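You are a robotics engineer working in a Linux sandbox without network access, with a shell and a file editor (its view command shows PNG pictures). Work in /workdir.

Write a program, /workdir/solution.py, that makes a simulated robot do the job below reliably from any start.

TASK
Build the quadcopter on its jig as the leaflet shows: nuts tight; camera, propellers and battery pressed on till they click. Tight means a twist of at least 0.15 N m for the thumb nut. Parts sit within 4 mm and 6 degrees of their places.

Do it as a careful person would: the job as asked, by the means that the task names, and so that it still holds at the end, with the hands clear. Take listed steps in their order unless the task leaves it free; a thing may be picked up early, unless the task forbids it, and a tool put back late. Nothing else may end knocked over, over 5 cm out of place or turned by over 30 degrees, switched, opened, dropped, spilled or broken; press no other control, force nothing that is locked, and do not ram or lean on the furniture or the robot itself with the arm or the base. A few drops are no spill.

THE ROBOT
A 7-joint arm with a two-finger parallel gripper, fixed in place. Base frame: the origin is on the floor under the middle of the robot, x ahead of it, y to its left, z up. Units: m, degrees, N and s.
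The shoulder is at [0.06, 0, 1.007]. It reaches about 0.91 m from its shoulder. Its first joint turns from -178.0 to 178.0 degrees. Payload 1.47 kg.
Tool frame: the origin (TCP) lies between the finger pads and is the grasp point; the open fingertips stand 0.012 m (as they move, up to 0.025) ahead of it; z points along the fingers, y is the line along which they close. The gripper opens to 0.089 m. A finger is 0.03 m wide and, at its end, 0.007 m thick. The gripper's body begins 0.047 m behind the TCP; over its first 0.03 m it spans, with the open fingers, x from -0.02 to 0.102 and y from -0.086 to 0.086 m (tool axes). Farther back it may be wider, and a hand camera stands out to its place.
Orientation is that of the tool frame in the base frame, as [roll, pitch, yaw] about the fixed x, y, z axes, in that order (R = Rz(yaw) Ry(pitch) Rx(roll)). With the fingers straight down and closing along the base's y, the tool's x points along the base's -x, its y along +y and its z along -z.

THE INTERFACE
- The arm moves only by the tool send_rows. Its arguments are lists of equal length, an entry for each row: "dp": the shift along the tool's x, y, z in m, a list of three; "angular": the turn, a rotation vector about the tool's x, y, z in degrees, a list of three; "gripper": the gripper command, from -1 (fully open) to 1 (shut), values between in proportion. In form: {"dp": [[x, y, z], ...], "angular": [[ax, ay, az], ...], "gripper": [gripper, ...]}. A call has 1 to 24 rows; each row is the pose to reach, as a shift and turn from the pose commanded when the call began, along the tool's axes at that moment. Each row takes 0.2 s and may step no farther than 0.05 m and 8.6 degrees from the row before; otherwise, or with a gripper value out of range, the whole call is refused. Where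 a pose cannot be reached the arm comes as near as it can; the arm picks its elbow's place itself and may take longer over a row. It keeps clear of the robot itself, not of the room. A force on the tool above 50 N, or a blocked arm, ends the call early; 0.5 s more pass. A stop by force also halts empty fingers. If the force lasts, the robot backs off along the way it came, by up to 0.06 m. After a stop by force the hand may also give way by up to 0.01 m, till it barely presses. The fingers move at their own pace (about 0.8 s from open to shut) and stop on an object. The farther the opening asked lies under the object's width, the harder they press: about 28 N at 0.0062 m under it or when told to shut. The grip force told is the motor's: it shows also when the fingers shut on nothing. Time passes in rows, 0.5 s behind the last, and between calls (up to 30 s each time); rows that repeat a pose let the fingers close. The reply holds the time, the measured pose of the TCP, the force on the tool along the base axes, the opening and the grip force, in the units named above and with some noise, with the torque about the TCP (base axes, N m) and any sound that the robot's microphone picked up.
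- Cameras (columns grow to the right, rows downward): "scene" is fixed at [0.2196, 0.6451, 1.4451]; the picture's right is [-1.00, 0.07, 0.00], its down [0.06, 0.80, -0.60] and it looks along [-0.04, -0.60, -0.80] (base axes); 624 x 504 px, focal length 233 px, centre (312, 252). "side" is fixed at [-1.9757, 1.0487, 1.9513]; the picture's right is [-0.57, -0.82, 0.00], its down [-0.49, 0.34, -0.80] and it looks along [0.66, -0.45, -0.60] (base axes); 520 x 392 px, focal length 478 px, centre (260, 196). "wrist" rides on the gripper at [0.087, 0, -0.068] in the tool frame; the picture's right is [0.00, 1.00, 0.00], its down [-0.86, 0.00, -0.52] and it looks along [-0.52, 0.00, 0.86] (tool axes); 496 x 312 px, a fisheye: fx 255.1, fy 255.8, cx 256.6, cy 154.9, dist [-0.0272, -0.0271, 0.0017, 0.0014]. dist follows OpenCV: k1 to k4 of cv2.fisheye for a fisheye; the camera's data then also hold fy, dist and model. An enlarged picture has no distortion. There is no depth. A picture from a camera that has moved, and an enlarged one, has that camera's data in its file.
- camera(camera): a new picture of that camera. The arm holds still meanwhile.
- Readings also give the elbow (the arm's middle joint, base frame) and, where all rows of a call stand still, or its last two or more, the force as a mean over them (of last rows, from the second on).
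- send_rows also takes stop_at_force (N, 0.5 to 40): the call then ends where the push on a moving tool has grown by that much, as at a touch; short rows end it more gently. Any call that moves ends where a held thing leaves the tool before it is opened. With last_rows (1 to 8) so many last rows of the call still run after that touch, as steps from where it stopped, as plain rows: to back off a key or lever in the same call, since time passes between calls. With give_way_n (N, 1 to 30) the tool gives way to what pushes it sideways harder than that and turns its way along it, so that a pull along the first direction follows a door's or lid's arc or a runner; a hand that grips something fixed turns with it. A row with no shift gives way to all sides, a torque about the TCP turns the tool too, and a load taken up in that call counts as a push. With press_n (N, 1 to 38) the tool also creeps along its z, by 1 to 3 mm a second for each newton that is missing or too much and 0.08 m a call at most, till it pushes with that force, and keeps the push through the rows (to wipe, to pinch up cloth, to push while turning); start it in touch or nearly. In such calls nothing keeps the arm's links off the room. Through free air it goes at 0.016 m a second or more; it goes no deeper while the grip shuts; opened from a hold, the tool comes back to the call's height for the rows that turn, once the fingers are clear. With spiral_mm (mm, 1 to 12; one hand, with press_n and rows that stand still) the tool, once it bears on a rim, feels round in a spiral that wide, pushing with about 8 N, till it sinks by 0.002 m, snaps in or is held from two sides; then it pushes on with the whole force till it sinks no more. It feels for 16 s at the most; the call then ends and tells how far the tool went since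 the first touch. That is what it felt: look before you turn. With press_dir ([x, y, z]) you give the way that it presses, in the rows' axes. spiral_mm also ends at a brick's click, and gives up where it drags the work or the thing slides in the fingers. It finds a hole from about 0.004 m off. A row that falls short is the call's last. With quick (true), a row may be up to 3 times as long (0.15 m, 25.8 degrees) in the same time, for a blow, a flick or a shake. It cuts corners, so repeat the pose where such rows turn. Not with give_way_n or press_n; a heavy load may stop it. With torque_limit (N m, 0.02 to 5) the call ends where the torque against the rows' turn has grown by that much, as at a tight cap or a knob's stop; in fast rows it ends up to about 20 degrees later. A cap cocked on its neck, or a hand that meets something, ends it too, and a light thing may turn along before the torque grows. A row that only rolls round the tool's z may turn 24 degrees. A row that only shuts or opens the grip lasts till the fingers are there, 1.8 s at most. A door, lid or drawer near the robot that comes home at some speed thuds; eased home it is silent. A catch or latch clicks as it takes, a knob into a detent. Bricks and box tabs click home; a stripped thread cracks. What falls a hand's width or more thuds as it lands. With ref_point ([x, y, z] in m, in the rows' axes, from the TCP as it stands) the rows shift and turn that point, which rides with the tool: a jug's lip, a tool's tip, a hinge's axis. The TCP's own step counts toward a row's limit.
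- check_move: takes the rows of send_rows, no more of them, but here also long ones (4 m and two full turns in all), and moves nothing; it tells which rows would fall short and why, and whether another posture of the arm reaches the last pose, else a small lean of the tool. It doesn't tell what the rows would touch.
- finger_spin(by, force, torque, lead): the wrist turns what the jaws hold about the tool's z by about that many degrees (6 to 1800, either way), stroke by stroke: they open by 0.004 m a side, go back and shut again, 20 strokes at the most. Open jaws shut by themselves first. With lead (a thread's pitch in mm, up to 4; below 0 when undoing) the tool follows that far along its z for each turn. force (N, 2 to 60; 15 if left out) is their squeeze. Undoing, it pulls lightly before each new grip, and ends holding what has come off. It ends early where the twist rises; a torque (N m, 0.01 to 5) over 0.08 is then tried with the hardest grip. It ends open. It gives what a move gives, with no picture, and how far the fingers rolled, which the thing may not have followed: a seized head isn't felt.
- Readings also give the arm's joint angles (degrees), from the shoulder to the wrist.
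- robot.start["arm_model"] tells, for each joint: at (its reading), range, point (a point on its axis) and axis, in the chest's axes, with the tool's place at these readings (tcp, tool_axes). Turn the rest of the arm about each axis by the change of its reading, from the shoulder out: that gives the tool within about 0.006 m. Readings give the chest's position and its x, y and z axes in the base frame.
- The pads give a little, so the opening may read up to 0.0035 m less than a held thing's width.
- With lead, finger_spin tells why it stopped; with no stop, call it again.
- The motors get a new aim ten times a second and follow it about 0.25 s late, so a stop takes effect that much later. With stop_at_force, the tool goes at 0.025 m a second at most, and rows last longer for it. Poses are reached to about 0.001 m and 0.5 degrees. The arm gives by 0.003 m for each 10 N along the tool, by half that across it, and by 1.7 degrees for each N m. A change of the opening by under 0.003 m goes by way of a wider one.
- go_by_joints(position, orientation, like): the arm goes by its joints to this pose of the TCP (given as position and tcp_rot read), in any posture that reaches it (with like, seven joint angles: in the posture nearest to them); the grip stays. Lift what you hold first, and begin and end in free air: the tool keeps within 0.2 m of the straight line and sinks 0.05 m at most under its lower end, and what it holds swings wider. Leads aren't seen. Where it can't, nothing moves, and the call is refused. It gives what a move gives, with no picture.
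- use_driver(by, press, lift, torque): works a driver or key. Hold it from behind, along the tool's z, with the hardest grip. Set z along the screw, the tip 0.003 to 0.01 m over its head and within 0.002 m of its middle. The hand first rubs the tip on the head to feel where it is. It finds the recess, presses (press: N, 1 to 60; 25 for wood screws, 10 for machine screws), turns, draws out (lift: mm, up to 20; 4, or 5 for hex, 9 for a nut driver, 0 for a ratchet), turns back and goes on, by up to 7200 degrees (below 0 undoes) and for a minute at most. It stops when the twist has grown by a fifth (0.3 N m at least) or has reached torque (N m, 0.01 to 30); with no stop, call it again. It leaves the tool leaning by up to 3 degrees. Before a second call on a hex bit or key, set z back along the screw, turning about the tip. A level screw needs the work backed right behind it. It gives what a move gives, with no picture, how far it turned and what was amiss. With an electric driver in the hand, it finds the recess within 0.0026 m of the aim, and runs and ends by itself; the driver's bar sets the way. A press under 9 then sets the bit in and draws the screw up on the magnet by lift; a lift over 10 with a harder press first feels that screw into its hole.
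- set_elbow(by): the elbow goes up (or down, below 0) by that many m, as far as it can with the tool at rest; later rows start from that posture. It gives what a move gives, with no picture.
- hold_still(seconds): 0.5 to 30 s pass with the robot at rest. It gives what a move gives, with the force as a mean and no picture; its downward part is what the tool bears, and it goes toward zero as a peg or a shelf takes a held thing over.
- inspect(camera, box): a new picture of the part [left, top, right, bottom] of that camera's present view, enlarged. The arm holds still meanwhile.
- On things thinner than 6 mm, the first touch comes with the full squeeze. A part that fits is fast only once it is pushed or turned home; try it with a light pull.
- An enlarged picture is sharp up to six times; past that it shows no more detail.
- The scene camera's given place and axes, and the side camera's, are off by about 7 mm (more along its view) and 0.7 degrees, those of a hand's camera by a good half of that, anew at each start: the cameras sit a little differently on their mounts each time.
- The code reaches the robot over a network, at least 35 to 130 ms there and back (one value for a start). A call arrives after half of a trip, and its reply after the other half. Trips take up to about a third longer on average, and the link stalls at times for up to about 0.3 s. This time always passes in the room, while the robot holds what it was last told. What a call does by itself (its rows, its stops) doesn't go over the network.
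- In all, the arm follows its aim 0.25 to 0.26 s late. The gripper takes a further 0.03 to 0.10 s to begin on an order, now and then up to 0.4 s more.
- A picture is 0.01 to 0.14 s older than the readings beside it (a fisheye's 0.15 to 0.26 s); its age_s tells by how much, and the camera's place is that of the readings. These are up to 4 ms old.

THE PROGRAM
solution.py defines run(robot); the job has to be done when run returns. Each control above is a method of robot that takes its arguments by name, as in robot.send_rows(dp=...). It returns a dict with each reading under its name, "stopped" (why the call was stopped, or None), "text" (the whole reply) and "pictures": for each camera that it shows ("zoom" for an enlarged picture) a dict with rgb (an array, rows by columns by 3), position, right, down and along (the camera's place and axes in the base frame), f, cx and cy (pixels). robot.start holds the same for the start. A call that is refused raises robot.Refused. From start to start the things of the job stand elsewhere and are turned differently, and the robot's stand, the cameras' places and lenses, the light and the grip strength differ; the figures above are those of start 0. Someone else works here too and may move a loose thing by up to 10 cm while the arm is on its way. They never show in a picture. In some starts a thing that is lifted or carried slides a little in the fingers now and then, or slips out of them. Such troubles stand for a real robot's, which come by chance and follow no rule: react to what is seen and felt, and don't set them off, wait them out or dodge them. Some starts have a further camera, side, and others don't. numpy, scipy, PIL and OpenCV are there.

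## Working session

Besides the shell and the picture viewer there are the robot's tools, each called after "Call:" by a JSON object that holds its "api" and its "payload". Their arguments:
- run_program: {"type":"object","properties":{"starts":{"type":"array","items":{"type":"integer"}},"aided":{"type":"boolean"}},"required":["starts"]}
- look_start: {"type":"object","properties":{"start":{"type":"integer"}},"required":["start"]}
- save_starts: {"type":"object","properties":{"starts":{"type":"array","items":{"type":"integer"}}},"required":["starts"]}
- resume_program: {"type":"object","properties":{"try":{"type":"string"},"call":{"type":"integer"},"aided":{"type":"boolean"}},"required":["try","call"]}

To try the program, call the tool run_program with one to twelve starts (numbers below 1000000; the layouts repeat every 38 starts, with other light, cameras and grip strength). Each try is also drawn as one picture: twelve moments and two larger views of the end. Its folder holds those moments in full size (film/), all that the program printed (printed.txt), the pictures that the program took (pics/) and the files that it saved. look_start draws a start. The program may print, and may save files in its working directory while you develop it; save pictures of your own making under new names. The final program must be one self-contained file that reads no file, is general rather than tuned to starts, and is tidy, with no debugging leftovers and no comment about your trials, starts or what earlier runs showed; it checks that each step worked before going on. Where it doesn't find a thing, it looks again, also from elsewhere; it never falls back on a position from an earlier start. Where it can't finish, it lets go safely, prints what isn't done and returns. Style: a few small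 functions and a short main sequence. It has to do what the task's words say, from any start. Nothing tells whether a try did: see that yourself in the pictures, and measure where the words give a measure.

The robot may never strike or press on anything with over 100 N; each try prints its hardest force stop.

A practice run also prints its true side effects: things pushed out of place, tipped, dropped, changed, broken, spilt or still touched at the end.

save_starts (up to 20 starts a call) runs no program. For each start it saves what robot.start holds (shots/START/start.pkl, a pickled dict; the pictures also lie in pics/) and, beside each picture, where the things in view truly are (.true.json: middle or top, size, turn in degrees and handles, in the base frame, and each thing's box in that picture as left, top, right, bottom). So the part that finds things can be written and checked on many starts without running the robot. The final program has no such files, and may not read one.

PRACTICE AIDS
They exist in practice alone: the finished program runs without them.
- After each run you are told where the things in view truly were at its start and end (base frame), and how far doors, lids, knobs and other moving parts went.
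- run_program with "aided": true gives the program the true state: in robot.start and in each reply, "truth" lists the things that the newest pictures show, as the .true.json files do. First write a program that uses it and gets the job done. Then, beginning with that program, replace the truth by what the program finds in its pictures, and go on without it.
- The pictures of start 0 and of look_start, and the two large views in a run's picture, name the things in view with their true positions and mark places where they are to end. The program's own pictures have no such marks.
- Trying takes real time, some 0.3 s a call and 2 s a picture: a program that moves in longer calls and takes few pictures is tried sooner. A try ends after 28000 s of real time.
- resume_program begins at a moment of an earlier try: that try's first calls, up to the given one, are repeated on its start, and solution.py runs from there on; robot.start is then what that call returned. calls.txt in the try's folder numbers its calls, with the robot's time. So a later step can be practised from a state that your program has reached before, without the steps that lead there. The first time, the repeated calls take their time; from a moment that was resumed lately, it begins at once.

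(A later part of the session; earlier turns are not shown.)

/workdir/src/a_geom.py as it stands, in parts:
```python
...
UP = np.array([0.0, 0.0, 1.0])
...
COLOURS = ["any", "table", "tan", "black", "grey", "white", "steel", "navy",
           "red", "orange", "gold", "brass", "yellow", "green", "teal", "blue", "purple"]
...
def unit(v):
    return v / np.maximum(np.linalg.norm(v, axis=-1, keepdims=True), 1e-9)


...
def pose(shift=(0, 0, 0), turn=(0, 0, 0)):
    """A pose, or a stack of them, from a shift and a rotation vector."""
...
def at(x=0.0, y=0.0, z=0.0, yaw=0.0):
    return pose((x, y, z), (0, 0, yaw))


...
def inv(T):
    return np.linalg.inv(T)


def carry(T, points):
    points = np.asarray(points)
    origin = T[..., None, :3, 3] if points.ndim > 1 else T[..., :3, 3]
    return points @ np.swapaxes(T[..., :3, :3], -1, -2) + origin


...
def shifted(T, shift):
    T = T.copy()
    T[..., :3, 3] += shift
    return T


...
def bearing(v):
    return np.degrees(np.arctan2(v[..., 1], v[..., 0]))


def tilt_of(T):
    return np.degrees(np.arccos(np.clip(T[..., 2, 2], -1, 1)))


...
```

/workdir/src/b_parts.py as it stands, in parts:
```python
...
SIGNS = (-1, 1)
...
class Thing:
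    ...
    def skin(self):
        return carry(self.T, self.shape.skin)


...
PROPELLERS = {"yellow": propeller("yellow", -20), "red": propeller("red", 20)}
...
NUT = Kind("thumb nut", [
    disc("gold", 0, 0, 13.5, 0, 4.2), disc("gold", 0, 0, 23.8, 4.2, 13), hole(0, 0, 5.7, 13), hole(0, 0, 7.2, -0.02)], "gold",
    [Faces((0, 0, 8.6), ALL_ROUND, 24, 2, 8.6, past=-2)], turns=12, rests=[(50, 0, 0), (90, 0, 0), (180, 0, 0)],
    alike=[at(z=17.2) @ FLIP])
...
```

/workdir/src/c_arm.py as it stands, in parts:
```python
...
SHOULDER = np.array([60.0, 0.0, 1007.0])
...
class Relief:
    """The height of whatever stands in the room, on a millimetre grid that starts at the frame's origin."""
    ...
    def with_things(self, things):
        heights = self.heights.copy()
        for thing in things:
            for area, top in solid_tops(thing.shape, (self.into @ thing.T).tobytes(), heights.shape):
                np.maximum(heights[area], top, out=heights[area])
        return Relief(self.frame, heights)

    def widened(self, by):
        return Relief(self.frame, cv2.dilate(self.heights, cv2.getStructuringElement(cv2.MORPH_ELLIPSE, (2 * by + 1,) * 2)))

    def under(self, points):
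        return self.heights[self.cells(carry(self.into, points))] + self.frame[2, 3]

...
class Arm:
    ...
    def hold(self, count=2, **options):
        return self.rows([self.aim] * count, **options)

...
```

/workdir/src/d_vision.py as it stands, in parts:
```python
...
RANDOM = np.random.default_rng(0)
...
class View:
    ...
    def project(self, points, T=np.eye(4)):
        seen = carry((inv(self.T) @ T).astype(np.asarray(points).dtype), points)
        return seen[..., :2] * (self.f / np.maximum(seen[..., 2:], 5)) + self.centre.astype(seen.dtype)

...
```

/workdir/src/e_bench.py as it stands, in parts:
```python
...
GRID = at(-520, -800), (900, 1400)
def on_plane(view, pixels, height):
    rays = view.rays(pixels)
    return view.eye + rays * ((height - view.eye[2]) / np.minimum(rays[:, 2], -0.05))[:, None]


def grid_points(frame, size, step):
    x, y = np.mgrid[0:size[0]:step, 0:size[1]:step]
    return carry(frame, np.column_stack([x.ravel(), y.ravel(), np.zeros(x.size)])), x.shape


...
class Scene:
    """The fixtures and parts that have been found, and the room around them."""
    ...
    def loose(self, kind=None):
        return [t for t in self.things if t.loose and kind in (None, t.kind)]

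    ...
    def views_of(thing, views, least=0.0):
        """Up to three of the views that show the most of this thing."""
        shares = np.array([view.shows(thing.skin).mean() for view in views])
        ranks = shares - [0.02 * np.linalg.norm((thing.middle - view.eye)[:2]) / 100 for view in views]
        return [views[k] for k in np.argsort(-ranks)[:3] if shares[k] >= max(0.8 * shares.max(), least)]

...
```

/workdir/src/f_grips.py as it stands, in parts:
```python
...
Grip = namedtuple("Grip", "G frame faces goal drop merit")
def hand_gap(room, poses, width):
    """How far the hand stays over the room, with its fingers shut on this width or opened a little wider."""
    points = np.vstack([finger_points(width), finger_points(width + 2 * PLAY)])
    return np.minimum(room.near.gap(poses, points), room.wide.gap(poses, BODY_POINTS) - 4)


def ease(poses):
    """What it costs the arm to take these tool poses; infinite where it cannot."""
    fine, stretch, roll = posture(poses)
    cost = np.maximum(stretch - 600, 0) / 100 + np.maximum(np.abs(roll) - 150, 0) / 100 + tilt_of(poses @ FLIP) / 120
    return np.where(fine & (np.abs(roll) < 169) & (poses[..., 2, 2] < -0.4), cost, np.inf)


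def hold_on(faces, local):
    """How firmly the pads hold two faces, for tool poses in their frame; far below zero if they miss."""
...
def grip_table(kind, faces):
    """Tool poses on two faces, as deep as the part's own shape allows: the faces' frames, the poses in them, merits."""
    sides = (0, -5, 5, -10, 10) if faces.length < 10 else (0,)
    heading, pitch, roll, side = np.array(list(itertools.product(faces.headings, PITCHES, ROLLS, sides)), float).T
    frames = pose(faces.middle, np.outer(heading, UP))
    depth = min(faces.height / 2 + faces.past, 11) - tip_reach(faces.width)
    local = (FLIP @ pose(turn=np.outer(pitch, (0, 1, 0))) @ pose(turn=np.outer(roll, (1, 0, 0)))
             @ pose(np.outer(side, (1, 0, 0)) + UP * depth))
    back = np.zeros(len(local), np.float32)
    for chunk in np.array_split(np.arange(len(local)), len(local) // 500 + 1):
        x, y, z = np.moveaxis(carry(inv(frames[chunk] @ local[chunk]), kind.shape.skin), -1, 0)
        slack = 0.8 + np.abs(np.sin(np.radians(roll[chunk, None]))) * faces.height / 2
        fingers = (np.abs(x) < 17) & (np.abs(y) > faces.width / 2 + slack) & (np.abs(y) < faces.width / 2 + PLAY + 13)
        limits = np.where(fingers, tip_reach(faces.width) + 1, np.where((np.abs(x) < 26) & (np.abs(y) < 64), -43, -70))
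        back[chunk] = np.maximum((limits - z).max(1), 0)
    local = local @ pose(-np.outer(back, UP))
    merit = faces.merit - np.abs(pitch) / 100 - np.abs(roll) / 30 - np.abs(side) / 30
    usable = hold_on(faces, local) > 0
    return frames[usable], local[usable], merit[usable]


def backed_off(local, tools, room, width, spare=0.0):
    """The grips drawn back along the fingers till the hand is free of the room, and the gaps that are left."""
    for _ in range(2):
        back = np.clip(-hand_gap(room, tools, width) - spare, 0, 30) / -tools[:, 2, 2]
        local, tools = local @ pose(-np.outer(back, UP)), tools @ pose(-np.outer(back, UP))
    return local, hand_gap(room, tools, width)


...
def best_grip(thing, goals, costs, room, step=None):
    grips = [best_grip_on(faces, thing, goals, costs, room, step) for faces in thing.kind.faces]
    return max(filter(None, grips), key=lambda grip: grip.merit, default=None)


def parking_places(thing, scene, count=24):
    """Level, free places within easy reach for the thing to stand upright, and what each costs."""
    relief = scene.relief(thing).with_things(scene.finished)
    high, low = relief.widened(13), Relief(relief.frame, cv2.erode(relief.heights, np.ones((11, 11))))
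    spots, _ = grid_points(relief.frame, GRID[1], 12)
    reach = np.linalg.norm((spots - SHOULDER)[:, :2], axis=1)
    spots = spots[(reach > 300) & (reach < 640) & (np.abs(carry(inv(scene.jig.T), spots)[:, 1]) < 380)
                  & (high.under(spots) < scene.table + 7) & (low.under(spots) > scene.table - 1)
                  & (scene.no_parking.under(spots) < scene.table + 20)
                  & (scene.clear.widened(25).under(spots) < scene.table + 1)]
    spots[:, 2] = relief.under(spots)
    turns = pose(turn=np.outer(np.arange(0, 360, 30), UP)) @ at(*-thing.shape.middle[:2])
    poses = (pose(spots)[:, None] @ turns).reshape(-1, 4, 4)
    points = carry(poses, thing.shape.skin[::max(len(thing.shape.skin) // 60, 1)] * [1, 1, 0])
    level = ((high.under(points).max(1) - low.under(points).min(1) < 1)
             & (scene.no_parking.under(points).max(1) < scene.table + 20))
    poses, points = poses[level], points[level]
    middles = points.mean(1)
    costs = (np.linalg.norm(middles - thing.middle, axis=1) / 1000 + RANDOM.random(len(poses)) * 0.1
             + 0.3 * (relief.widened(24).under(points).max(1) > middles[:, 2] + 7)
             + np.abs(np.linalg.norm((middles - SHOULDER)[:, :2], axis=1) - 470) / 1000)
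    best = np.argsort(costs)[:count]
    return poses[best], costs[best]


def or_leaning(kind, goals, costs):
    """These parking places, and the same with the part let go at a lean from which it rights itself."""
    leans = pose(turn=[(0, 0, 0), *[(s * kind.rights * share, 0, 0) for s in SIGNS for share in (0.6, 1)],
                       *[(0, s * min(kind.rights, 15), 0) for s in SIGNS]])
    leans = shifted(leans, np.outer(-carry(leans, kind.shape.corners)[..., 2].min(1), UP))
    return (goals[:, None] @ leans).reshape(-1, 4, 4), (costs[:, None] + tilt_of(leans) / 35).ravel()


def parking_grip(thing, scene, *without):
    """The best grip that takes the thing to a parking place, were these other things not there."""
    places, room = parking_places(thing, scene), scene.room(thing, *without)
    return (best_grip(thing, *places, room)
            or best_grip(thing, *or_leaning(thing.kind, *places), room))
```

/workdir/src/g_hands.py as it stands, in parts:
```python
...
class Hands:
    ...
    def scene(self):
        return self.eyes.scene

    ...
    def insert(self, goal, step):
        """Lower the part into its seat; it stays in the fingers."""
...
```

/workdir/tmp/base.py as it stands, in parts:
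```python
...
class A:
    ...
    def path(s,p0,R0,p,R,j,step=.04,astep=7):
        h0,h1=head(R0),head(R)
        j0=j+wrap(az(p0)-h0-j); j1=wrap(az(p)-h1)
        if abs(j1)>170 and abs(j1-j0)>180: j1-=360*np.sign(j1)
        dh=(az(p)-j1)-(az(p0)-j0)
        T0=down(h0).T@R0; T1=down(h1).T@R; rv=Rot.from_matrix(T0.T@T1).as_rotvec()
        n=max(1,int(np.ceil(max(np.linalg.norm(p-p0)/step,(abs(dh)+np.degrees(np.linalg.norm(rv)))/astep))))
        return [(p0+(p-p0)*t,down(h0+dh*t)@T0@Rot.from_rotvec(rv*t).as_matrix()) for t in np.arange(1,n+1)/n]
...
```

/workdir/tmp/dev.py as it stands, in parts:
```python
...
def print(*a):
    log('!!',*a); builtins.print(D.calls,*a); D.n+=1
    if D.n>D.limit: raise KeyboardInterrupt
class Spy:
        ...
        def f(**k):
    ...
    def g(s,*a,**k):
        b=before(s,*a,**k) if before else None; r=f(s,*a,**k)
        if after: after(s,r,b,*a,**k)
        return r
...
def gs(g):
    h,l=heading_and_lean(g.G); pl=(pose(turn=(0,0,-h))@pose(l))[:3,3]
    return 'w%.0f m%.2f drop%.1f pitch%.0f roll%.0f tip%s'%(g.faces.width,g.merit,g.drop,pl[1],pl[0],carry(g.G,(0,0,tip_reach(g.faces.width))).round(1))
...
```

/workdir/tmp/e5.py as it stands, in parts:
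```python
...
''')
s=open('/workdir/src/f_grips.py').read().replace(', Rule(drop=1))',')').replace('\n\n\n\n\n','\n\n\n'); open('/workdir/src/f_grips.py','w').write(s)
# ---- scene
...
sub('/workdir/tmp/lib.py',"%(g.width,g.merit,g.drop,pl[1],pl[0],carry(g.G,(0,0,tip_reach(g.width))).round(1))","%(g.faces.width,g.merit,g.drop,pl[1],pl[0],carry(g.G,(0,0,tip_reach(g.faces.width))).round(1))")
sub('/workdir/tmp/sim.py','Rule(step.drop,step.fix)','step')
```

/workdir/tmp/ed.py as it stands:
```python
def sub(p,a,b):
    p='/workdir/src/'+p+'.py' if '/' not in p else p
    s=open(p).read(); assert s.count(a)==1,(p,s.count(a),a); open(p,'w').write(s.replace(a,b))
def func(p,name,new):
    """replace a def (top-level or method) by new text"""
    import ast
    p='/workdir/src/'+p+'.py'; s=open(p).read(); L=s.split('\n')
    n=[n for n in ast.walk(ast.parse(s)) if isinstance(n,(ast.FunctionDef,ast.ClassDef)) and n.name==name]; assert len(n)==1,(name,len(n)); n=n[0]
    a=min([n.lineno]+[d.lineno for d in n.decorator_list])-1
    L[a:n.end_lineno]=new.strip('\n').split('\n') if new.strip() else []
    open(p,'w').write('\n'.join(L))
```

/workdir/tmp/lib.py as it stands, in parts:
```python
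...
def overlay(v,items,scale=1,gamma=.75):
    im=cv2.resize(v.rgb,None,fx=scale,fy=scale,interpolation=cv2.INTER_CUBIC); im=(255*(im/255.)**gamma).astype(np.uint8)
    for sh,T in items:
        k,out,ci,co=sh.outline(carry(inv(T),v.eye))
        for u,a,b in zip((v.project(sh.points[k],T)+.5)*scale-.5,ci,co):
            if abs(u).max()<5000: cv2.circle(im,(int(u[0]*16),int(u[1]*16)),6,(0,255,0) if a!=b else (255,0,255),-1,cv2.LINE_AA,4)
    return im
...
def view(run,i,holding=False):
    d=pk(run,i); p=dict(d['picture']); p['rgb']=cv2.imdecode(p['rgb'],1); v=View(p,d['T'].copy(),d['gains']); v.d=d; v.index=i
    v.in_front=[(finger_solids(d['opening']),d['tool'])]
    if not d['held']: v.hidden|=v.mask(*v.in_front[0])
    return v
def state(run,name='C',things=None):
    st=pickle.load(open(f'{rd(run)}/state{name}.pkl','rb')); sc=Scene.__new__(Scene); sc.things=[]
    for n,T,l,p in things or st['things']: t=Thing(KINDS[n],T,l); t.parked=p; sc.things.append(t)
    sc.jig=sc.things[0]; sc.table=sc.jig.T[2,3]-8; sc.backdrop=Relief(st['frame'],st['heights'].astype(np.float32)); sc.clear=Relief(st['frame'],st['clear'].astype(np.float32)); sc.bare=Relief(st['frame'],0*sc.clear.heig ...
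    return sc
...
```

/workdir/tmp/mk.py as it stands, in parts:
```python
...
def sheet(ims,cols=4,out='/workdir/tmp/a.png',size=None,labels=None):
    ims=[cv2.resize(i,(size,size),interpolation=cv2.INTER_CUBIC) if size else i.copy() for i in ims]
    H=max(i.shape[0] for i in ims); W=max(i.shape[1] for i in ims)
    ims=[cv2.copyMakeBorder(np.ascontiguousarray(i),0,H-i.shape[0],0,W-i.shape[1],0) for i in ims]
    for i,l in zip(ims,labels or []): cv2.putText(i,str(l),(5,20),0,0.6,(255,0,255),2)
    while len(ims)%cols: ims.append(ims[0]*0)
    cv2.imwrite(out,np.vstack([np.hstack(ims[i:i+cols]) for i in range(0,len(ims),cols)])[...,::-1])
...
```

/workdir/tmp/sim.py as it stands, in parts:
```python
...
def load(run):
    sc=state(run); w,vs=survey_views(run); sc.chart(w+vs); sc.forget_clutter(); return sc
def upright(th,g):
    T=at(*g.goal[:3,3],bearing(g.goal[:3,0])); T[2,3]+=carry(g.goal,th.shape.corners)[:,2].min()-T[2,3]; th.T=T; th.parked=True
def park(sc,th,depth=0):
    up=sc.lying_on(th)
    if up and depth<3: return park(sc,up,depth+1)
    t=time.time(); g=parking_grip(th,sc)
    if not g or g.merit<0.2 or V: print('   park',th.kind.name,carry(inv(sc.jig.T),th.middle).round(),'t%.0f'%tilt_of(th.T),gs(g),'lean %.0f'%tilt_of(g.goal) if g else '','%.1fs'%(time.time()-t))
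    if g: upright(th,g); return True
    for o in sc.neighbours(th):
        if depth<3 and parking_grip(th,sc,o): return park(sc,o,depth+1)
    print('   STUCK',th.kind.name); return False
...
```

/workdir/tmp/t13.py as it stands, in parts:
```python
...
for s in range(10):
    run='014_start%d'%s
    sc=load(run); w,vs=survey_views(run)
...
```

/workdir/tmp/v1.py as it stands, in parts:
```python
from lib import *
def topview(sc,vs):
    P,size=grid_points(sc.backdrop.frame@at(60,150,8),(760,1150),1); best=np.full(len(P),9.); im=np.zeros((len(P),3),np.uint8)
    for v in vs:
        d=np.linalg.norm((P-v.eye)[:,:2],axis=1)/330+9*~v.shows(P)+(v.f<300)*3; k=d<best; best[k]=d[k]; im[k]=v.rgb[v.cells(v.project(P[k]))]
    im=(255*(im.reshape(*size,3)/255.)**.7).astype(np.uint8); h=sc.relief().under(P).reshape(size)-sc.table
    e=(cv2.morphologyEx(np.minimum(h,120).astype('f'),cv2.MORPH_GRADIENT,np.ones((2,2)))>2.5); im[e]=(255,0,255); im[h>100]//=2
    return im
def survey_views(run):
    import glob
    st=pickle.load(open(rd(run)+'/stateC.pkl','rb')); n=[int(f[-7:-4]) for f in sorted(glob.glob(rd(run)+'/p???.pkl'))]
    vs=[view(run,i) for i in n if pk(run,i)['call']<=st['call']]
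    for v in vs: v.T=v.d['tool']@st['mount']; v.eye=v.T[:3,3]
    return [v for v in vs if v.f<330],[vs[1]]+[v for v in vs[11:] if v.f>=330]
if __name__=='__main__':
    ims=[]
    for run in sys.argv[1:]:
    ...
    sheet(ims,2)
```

View /workdir/tmp/a.png

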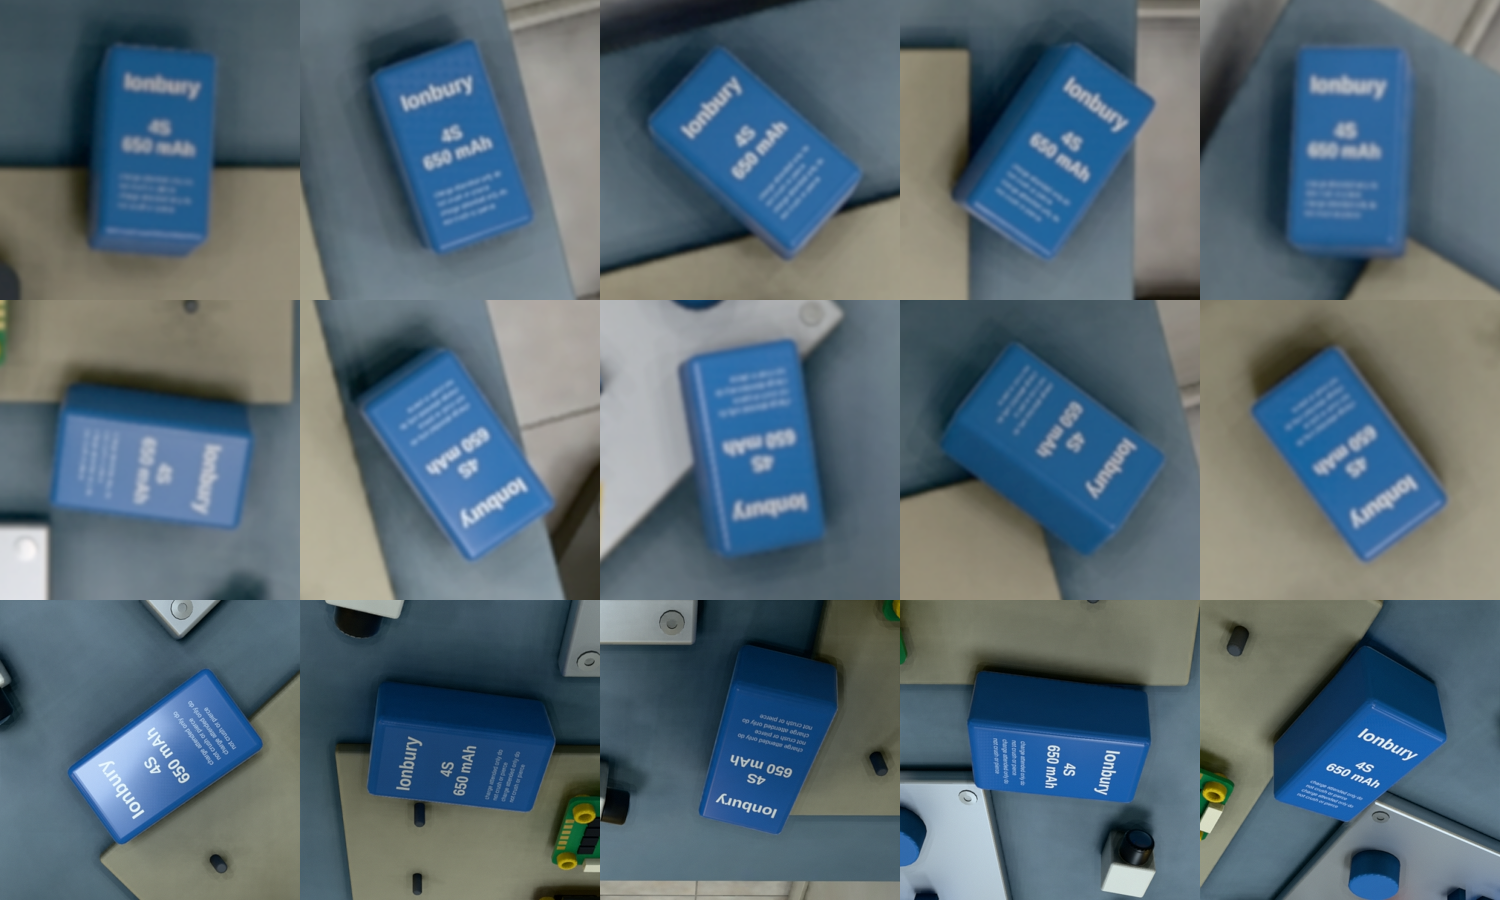

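View /workdir/tmp/leaf.png

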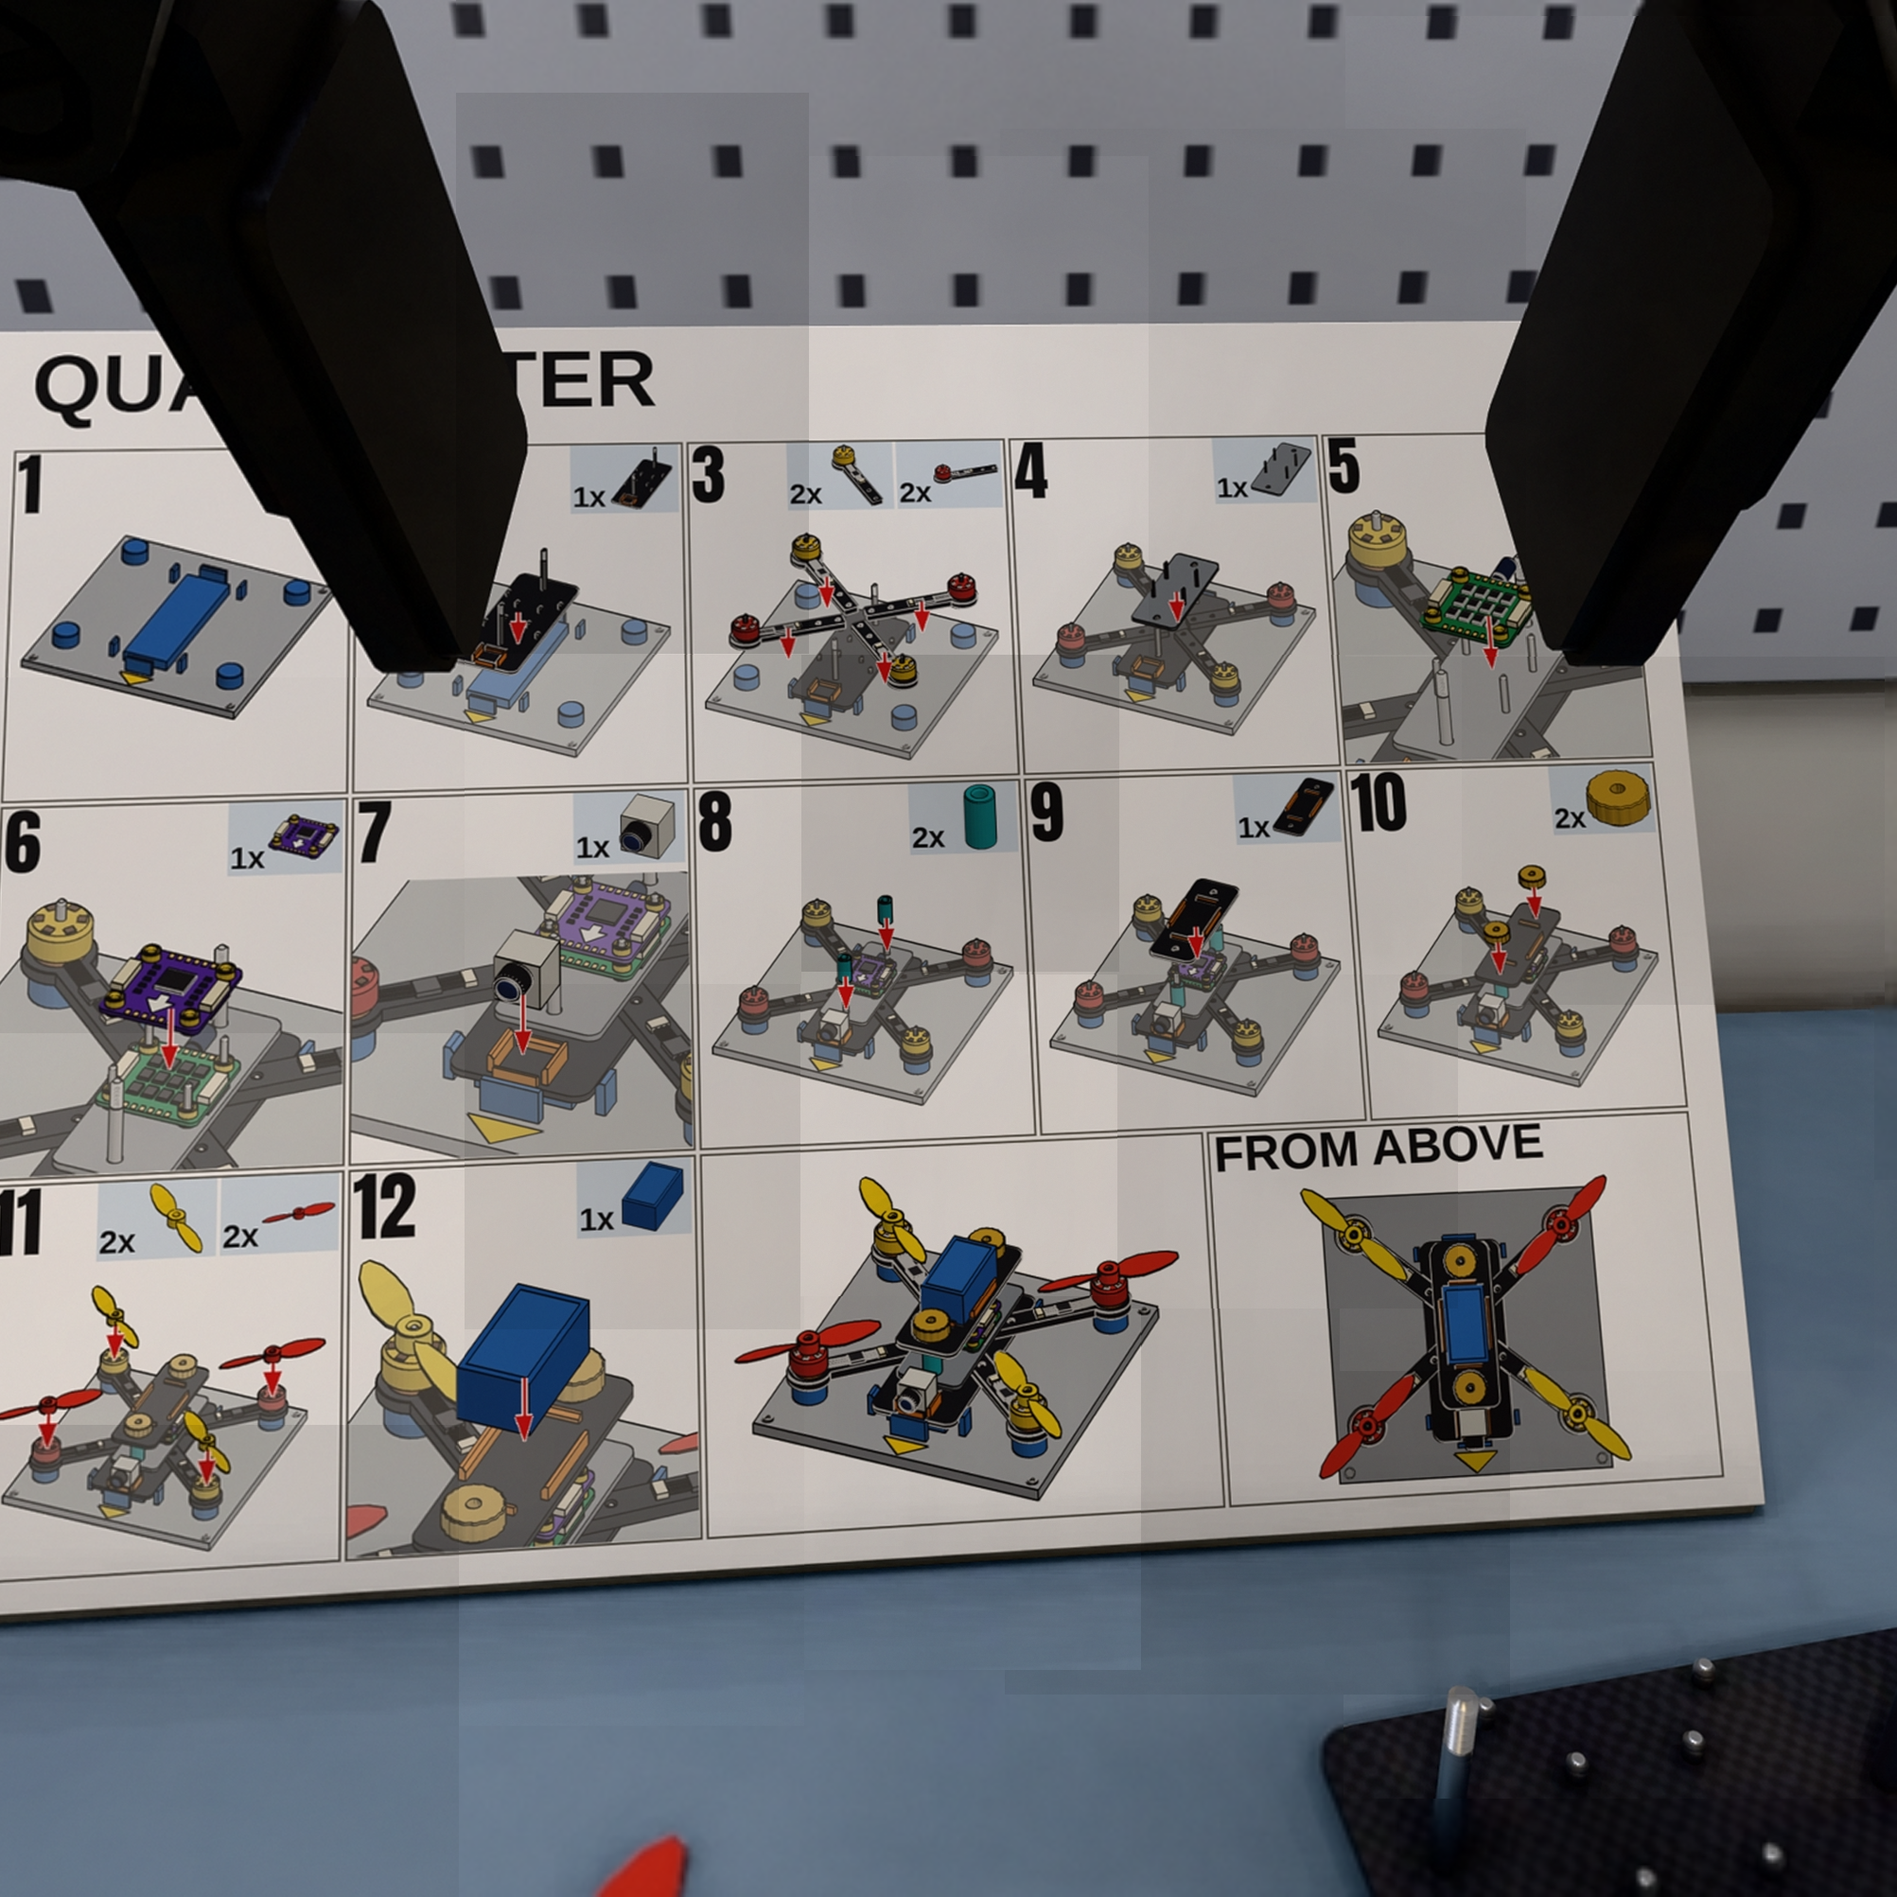

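```bash
cd /workdir/tmp; cat > t14.py <<'E'
from sim import *
ims=[]
for s in range(10):
    run='014_start%d'%s
    sc=state(run); w,vs=survey_views(run)
    import glob
    allv=[view(run,int(f[-7:-4])) for f in sorted(glob.glob(rd(run)+'/p???.pkl'))]
    # view with most white paper pixels and red pixels
    def sc_(v):
        m=cv2.morphologyEx((v.planes[COLOURS.index('white')]>128).astype(np.uint8)*(v.planes[0]>150),cv2.MORPH_OPEN,np.ones((3,3)))
        y,x=np.nonzero(m); 
        if len(x)<10: return 0
        P=carry(inv(sc.jig.T),on_plane(v,np.column_stack([x,y]).astype(float),sc.table+40))
        return ((P[:,0]<-230)&(np.abs(P[:,1])<420)&(P[:,0]>-480)).sum()
    v=max(allv,key=sc_); ims.append(v.rgb)
sheet(ims,5,size=400)
E
python t14.py
```

```text
(no output)
```

View /workdir/tmp/a.png

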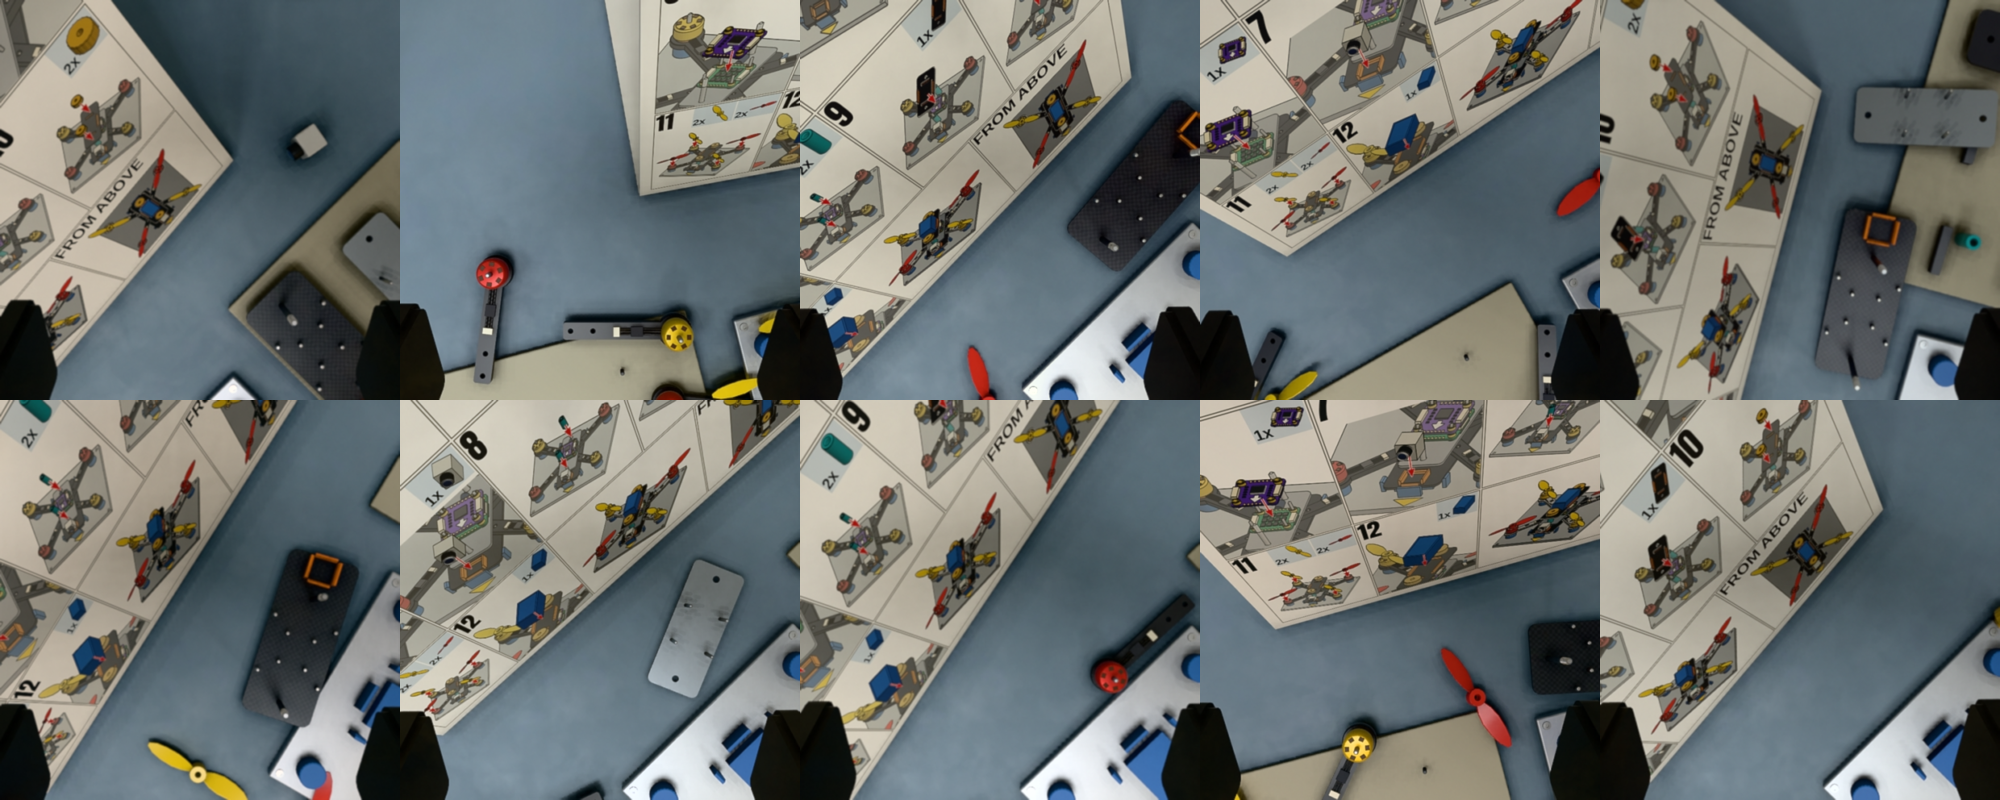

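```bash
cd /workdir; python - <<'E'
import sys; sys.path.insert(0,'tmp')
from ed import *
func('f_grips','parking_places','''
def ways_to_lie(thing):
    """Sets of poses over the origin in which the thing may be let go, the best set first: upright, on a side that
    brings it nearer to upright, or as it lies. Each may also have a lean from which the thing rights itself."""
    kind = thing.kind
    leans = pose(turn=[*[(s * kind.rights * share, 0, 0) for s in SIGNS for share in (0.6, 1)],
                       *[(0, s * min(kind.rights, 15), 0) for s in SIGNS]])
    for rest in np.eye(4), *[R for R in kind.rests if 60 < tilt_of(R) < tilt_of(thing.T) - 30], thing.T:
        for ways in rest[None], leans @ rest:
            lowest = carry(ways, kind.shape.corners)[..., 2].min(1)
            yield shifted(ways, -carry(ways, kind.shape.middle) * [1, 1, 0] - np.outer(lowest, UP))


def parking_places(thing, scene, ways, count=24):
    """Poses for the thing to lie in these ways on free places within easy reach, and what each costs."""
    relief, others = scene.relief(thing), scene.bare.with_things([t for t in scene.loose() if t is not thing])
    high, low = relief.widened(13), Relief(relief.frame, cv2.erode(relief.heights, np.ones((11, 11))))
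    taken = Relief(relief.frame, others.widened(13).heights + scene.no_parking.heights + scene.clear.widened(25).heights
                   + (high.heights > 8.5) + (low.heights < -1))
    spots, _ = grid_points(relief.frame, GRID[1], 12)
    reach = np.linalg.norm((spots - SHOULDER)[:, :2], axis=1)
    spots = spots[(reach > 300) & (reach < 640) & (np.abs(carry(inv(scene.jig.T), spots)[:, 1]) < 380)
                  & (taken.under(spots) < scene.table + 0.5)]
    poses = (pose(spots)[:, None] @ pose(turn=np.outer(np.arange(0, 360, 30), UP))).reshape(-1, 4, 4)
    points = carry(poses, carry(ways[0], thing.shape.skin[::max(len(thing.shape.skin) // 60, 1)]) * [1, 1, 0])
    free = taken.under(points).max(1) < scene.table + 0.5
    poses, points = poses[free], points[free]
    poses[:, 2, 3] = relief.under(points).max(1)
    costs = (np.linalg.norm(poses[:, :3, 3] - thing.middle, axis=1) / 1000 + RANDOM.random(len(poses)) * 0.1
             + np.abs(np.linalg.norm((poses[:, :3, 3] - SHOULDER)[:, :2], axis=1) - 470) / 1000
             + 0.3 * (relief.widened(24).under(points).max(1) > poses[:, 2, 3] + 7)
             + (high.under(points).max(1) - low.under(points).min(1) > 1))
    best = np.argsort(costs)[:count]
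    return (poses[best, None] @ ways).reshape(-1, 4, 4), (costs[best, None] + tilt_of(ways) / 35).ravel()
''')
func('f_grips','or_leaning','')
func('f_grips','parking_grip','''
def parking_grip(thing, scene, *without):
    """The best grip that takes the thing to a parking place, were these other things not there."""
    room = scene.room(thing, *without)
    grips = (best_grip(thing, *parking_places(thing, scene, ways), room) for ways in ways_to_lie(thing))
    return next(filter(None, grips), None)
''')
s=open('src/f_grips.py').read().replace('\n\n\n\n\n','\n\n\n'); open('src/f_grips.py','w').write(s)
sub('../workdir/tmp/sim.py' if 0 else '/workdir/tmp/sim.py',"    T=at(*g.goal[:3,3],bearing(g.goal[:3,0])); T[2,3]+=carry(g.goal,th.shape.corners)[:,2].min()-T[2,3]; th.T=T; th.parked=True",
"""    R=max(th.kind.rests,key=lambda R:R[2,:3]@g.goal[2,:3]); ax=np.cross(g.goal[:3,:3]@R[2,:3],UP); T=pose(turn=unit(ax)*np.degrees(np.arcsin(min(np.linalg.norm(ax),1))))@shifted(g.goal,-g.goal[:3,3])
    T=shifted(T,carry(g.goal,th.shape.middle)-carry(T,th.shape.middle)); T[2,3]+=carry(g.goal,th.shape.corners)[:,2].min()-carry(T,th.shape.corners)[:,2].min(); th.T=T; th.parked=True""")
sub('/workdir/tmp/sim.py',"if not g or g.merit<0.2 or V:","if not g or g.merit<0.2 or V or tilt_of(g.goal)>1:")
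E
cd tmp; (OPENBLAS_NUM_THREADS=1 python sim.py 014_start{0,1,2,3,4} > s1.txt 2>&1 & OPENBLAS_NUM_THREADS=1 python sim.py 014_start{5,6,7,8,9} > s2.txt 2>&1; wait); cat s1.txt s2.txt
```

```text
014_start0
   park camera [-187.  270.    3.] t6 w27 m-0.34 drop1.0 pitch-28 roll0 tip[ 4.5 -3.2  6.5] lean 0 0.5s
  parks 5
014_start1
   park clamp plate [-114.   34.    8.] t13 w34 m0.02 drop0.0 pitch-12 roll0 tip[  0.  -13.9   5.7] lean 0 0.7s
   park yellow motor arm [ 113. -140.    3.] t98 w24 m-2.57 drop0.0 pitch-90 roll0 tip[ 0.5 -2.  24.5] lean 34 0.7s
   park yellow propeller [-41. -83.   4.] t1 None  1.6s
   park yellow propeller [-41. -83.   4.] t1 w14 m-0.92 drop0.0 pitch0 roll0 tip[-24.    0.    0.2] lean 0 0.5s
  parks 8
014_start2
   park red propeller [-180. -349.   -3.] t0 w14 m-0.51 drop0.5 pitch-12 roll-7 tip[ 0.1 -0.1  4.8] lean 0 0.4s
  parks 5
014_start3
   park yellow motor arm [-142. -368.    9.] t14 w24 m0.18 drop0.0 pitch-20 roll0 tip[-0.  -1.6 10.2] lean 0 0.5s
   park yellow propeller [-121. -355.   -0.] t34 w14 m-1.44 drop0.0 pitch12 roll25 tip[ 0.5 -1.1  2.1] lean 15 0.9s
  parks 4
014_start4
   park yellow propeller [40. 72.  5.] t0 w14 m-0.69 drop0.5 pitch0 roll0 tip[24.   0.  -0.4] lean 0 0.5s
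   park camera [-60. 426.   3.] t1 w27 m-0.45 drop0.2 pitch28 roll0 tip[4.5 2.9 7.5] lean 0 0.4s
   park battery [179. 400.  16.] t30 w30 m-0.80 drop1.0 pitch-68 roll-0 tip[-9.7  0.   8.1] lean 15 0.8s
  parks 3
014_start5
   red motor arm w14 m0.47 drop0.0 pitch20 roll0 tip[-61.1   0.    5.9]
   red propeller w14 m0.46 drop0.0 pitch-12 roll0 tip[-0.   0.   4.5]
  parks 5
014_start6
   yellow motor arm w14 m0.35 drop0.0 pitch-12 roll0 tip[-45.9  -0.    3.3]
   park sleeve [  6. 118.  -3.] t96 w12 m-3.41 drop0.0 pitch112 roll5 tip[ 0.1 -0.3 12.1] lean 96 1.8s
   park sleeve [ 20. 148.   4.] t90 w12 m-1.39 drop1.0 pitch-68 roll-3 tip[ 0.2  1.8 12.7] lean 8 1.4s
   park thumb nut [-353.  269.    1.] t34 None  1.7s
   STUCK thumb nut
   red propeller w14 m0.42 drop0.0 pitch12 roll0 tip[-0.3  0.   3. ]
  parks 8
014_start7
   park yellow propeller [112. -41.   0.] t29 None  1.6s
   STUCK yellow propeller
   park thumb nut [-260.  240.   -3.] t9 w24 m-0.62 drop0.0 pitch-28 roll0 tip[-5.   8.6 11.3] lean 0 0.5s
   park yellow propeller [112. -41.   0.] t29 None  1.7s
   STUCK yellow propeller
   park yellow propeller [-203. -349.   -3.] t1 w14 m-0.39 drop0.4 pitch20 roll0 tip[-5.   0.   5.2] lean 0 0.4s
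  parks 7
014_start8
   park battery [182. 383.   7.] t21 w54 m-0.12 drop0.0 pitch36 roll-6 tip[ 0.2 -0.8 13.1] lean 0 0.4s
  parks 4
014_start9
   park clamp plate [108. 423.   7.] t10 w34 m-1.11 drop0.0 pitch36 roll0 tip[-0.  13.9 10.1] lean 0 0.4s
   park camera [-175.  237.    3.] t3 w19 m0.11 drop0.8 pitch0 roll-15 tip[0.  1.5 4.2] lean 0 0.5s
   park yellow propeller [-156. -406.   -3.] t2 w14 m-0.29 drop0.2 pitch20 roll0 tip[-5.   0.   5.1] lean 0 0.4s
  parks 7
```

```bash
cd /workdir/tmp; cat > t12.py <<'E'
from sim import *
ims=[]
for run,kind,xy in (('014_start6',NUT,None),('014_start7',PROPELLERS['yellow'],(112,-41))):
    sc=load(run); w,vs=survey_views(run)
    t=max(sc.loose(kind),key=lambda t:tilt_of(t.T)); print(carry(inv(sc.jig.T),t.middle),tilt_of(t.T),(inv(sc.jig.T)@t.T)[:3,:3],np.linalg.norm((t.middle-SHOULDER)[:2]))
    for v in Scene.views_of(t,vs)[:1]:
        u=v.project(t.middle); ims.append(cv2.getRectSubPix(overlay(v,[(t.shape,t.T)],2),(600,600),(float(2*u[0]),float(2*u[1]))))
    P,size=grid_points(sc.jig.T@at(*carry(inv(sc.jig.T),t.middle)[:2]-100),(200,200),1)
    h=sc.relief().under(P).reshape(size)-sc.table; ims.append(cv2.applyColorMap(np.clip(h*6+30,0,255).astype(np.uint8),cv2.COLORMAP_TURBO)[...,::-1])
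sheet(ims,4,size=450)
E
python t12.py; python - <<'E'
import json
d=json.load(open('/workdir/shots/6/pics/000_scene.true.json')); print([ (t['name'],t.get('centre'),t.get('tilt')) for t in (d['things'] if isinstance(d,dict) else d) if 'nut' in t['name']])
E
```

```text
[-353.35  269.17    1.27] 33.67649827801545 [[ 0.28  0.79 -0.54]
 [-0.96  0.27 -0.1 ]
 [ 0.06  0.55  0.83]] 928.1978258029252
[112.1  -41.4    0.38] 29.37100355332529 [[-0.97  0.23 -0.07]
 [-0.24 -0.84  0.49]
 [ 0.06  0.49  0.87]] 405.55922197776255
[('thumb nut', [0.496, 0.028, 0.746], 0)]
```

View /workdir/tmp/a.png

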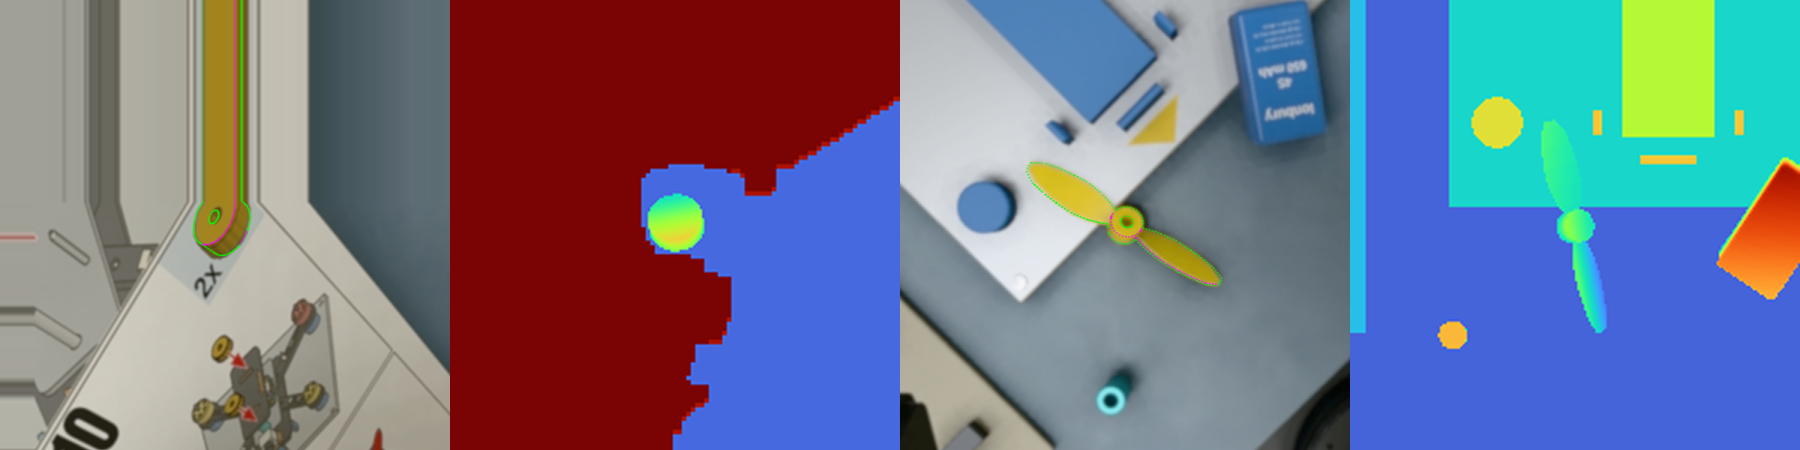

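```bash
cd /workdir/tmp; cat > t15.py <<'E'
from sim import *
sc=load('014_start7'); t=max(sc.loose(PROPELLERS['yellow']),key=lambda t:tilt_of(t.T)); room=sc.room(t)
for faces in t.kind.faces:
    frames,local,merit=grip_table(t.kind,faces); n0=len(local)
    e=ease(t.T@frames@local); k=np.isfinite(e); frames,local,merit=frames[k],local[k],merit[k]
    l2,gap=backed_off(local,t.T@frames@local,room,faces.width); hold=hold_on(faces,l2)
    print(faces,n0,k.sum(),(gap>-.5).sum(),((gap>-.5)&(hold>0)).sum())
    for i in np.flatnonzero((gap>-.5)&(hold>0))[:8]:
        print('  ',gs(Grip(frames[i]@l2[i],frames[i],faces,None,0,hold[i]+merit[i])),[hand_gap(room,(t.T@frames[i]@l2[i]@at(z=-b))[None],faces.width).round(1) for b in (0,8,20)])
    print(np.percentile((local[:,:3,3]-l2[:,:3,3]).__abs__().max(1),[0,5,25,50]))
E
python t15.py
```

```text
Faces(middle=(0, 0, 4.3), headings=(0, 180), width=14, length=2, height=8.6, merit=0, past=-1.8) 1030 644 573 0
[ 2.27  4.27  9.08 15.54]
Faces(middle=(-24, 0, 2.4), headings=(0, 180), width=14, length=2, height=2, merit=-1.2, past=4) 938 468 455 0
[ 1.06  2.75  7.89 13.25]
Faces(middle=(24, 0, 2.4), headings=(0, 180), width=14, length=2, height=2, merit=-1.2, past=4) 936 554 472 0
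[ 8.94 16.28 25.6  32.89]
```

```bash
cd /workdir; python - <<'E'
import sys; sys.path.insert(0,'tmp')
from ed import *
sub('f_grips','(0, -5, 5, -10, 10) if','(0, -5, 5, -9, 9, -12.5, 12.5) if')
E
cd tmp; python t15.py
```

```text
Faces(middle=(0, 0, 4.3), headings=(0, 180), width=14, length=2, height=8.6, merit=0, past=-1.8) 1492 906 808 4
   w14 m-0.53 drop0.0 pitch-6 roll-15 tip[-12.5   0.1   3.3] [array([0.], dtype=float32), array([7.7], dtype=float32), array([19.1], dtype=float32)]
   w14 m-0.59 drop0.0 pitch-6 roll-25 tip[-12.2  -1.1   0.7] [array([0.3], dtype=float32), array([8.1], dtype=float32), array([20.], dtype=float32)]
   w14 m-0.53 drop0.0 pitch6 roll15 tip[-12.5   0.1   3.3] [array([0.], dtype=float32), array([7.7], dtype=float32), array([19.1], dtype=float32)]
   w14 m-0.59 drop0.0 pitch6 roll25 tip[-12.2  -1.1   0.7] [array([0.3], dtype=float32), array([8.1], dtype=float32), array([20.], dtype=float32)]
[ 0.    3.9   9.15 15.25]
Faces(middle=(-24, 0, 2.4), headings=(0, 180), width=14, length=2, height=2, merit=-1.2, past=4) 1338 652 636 0
[ 0.99  2.52  7.88 13.31]
Faces(middle=(24, 0, 2.4), headings=(0, 180), width=14, length=2, height=2, merit=-1.2, past=4) 1340 766 639 0
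[ 8.64 15.16 25.23 32.37]
```

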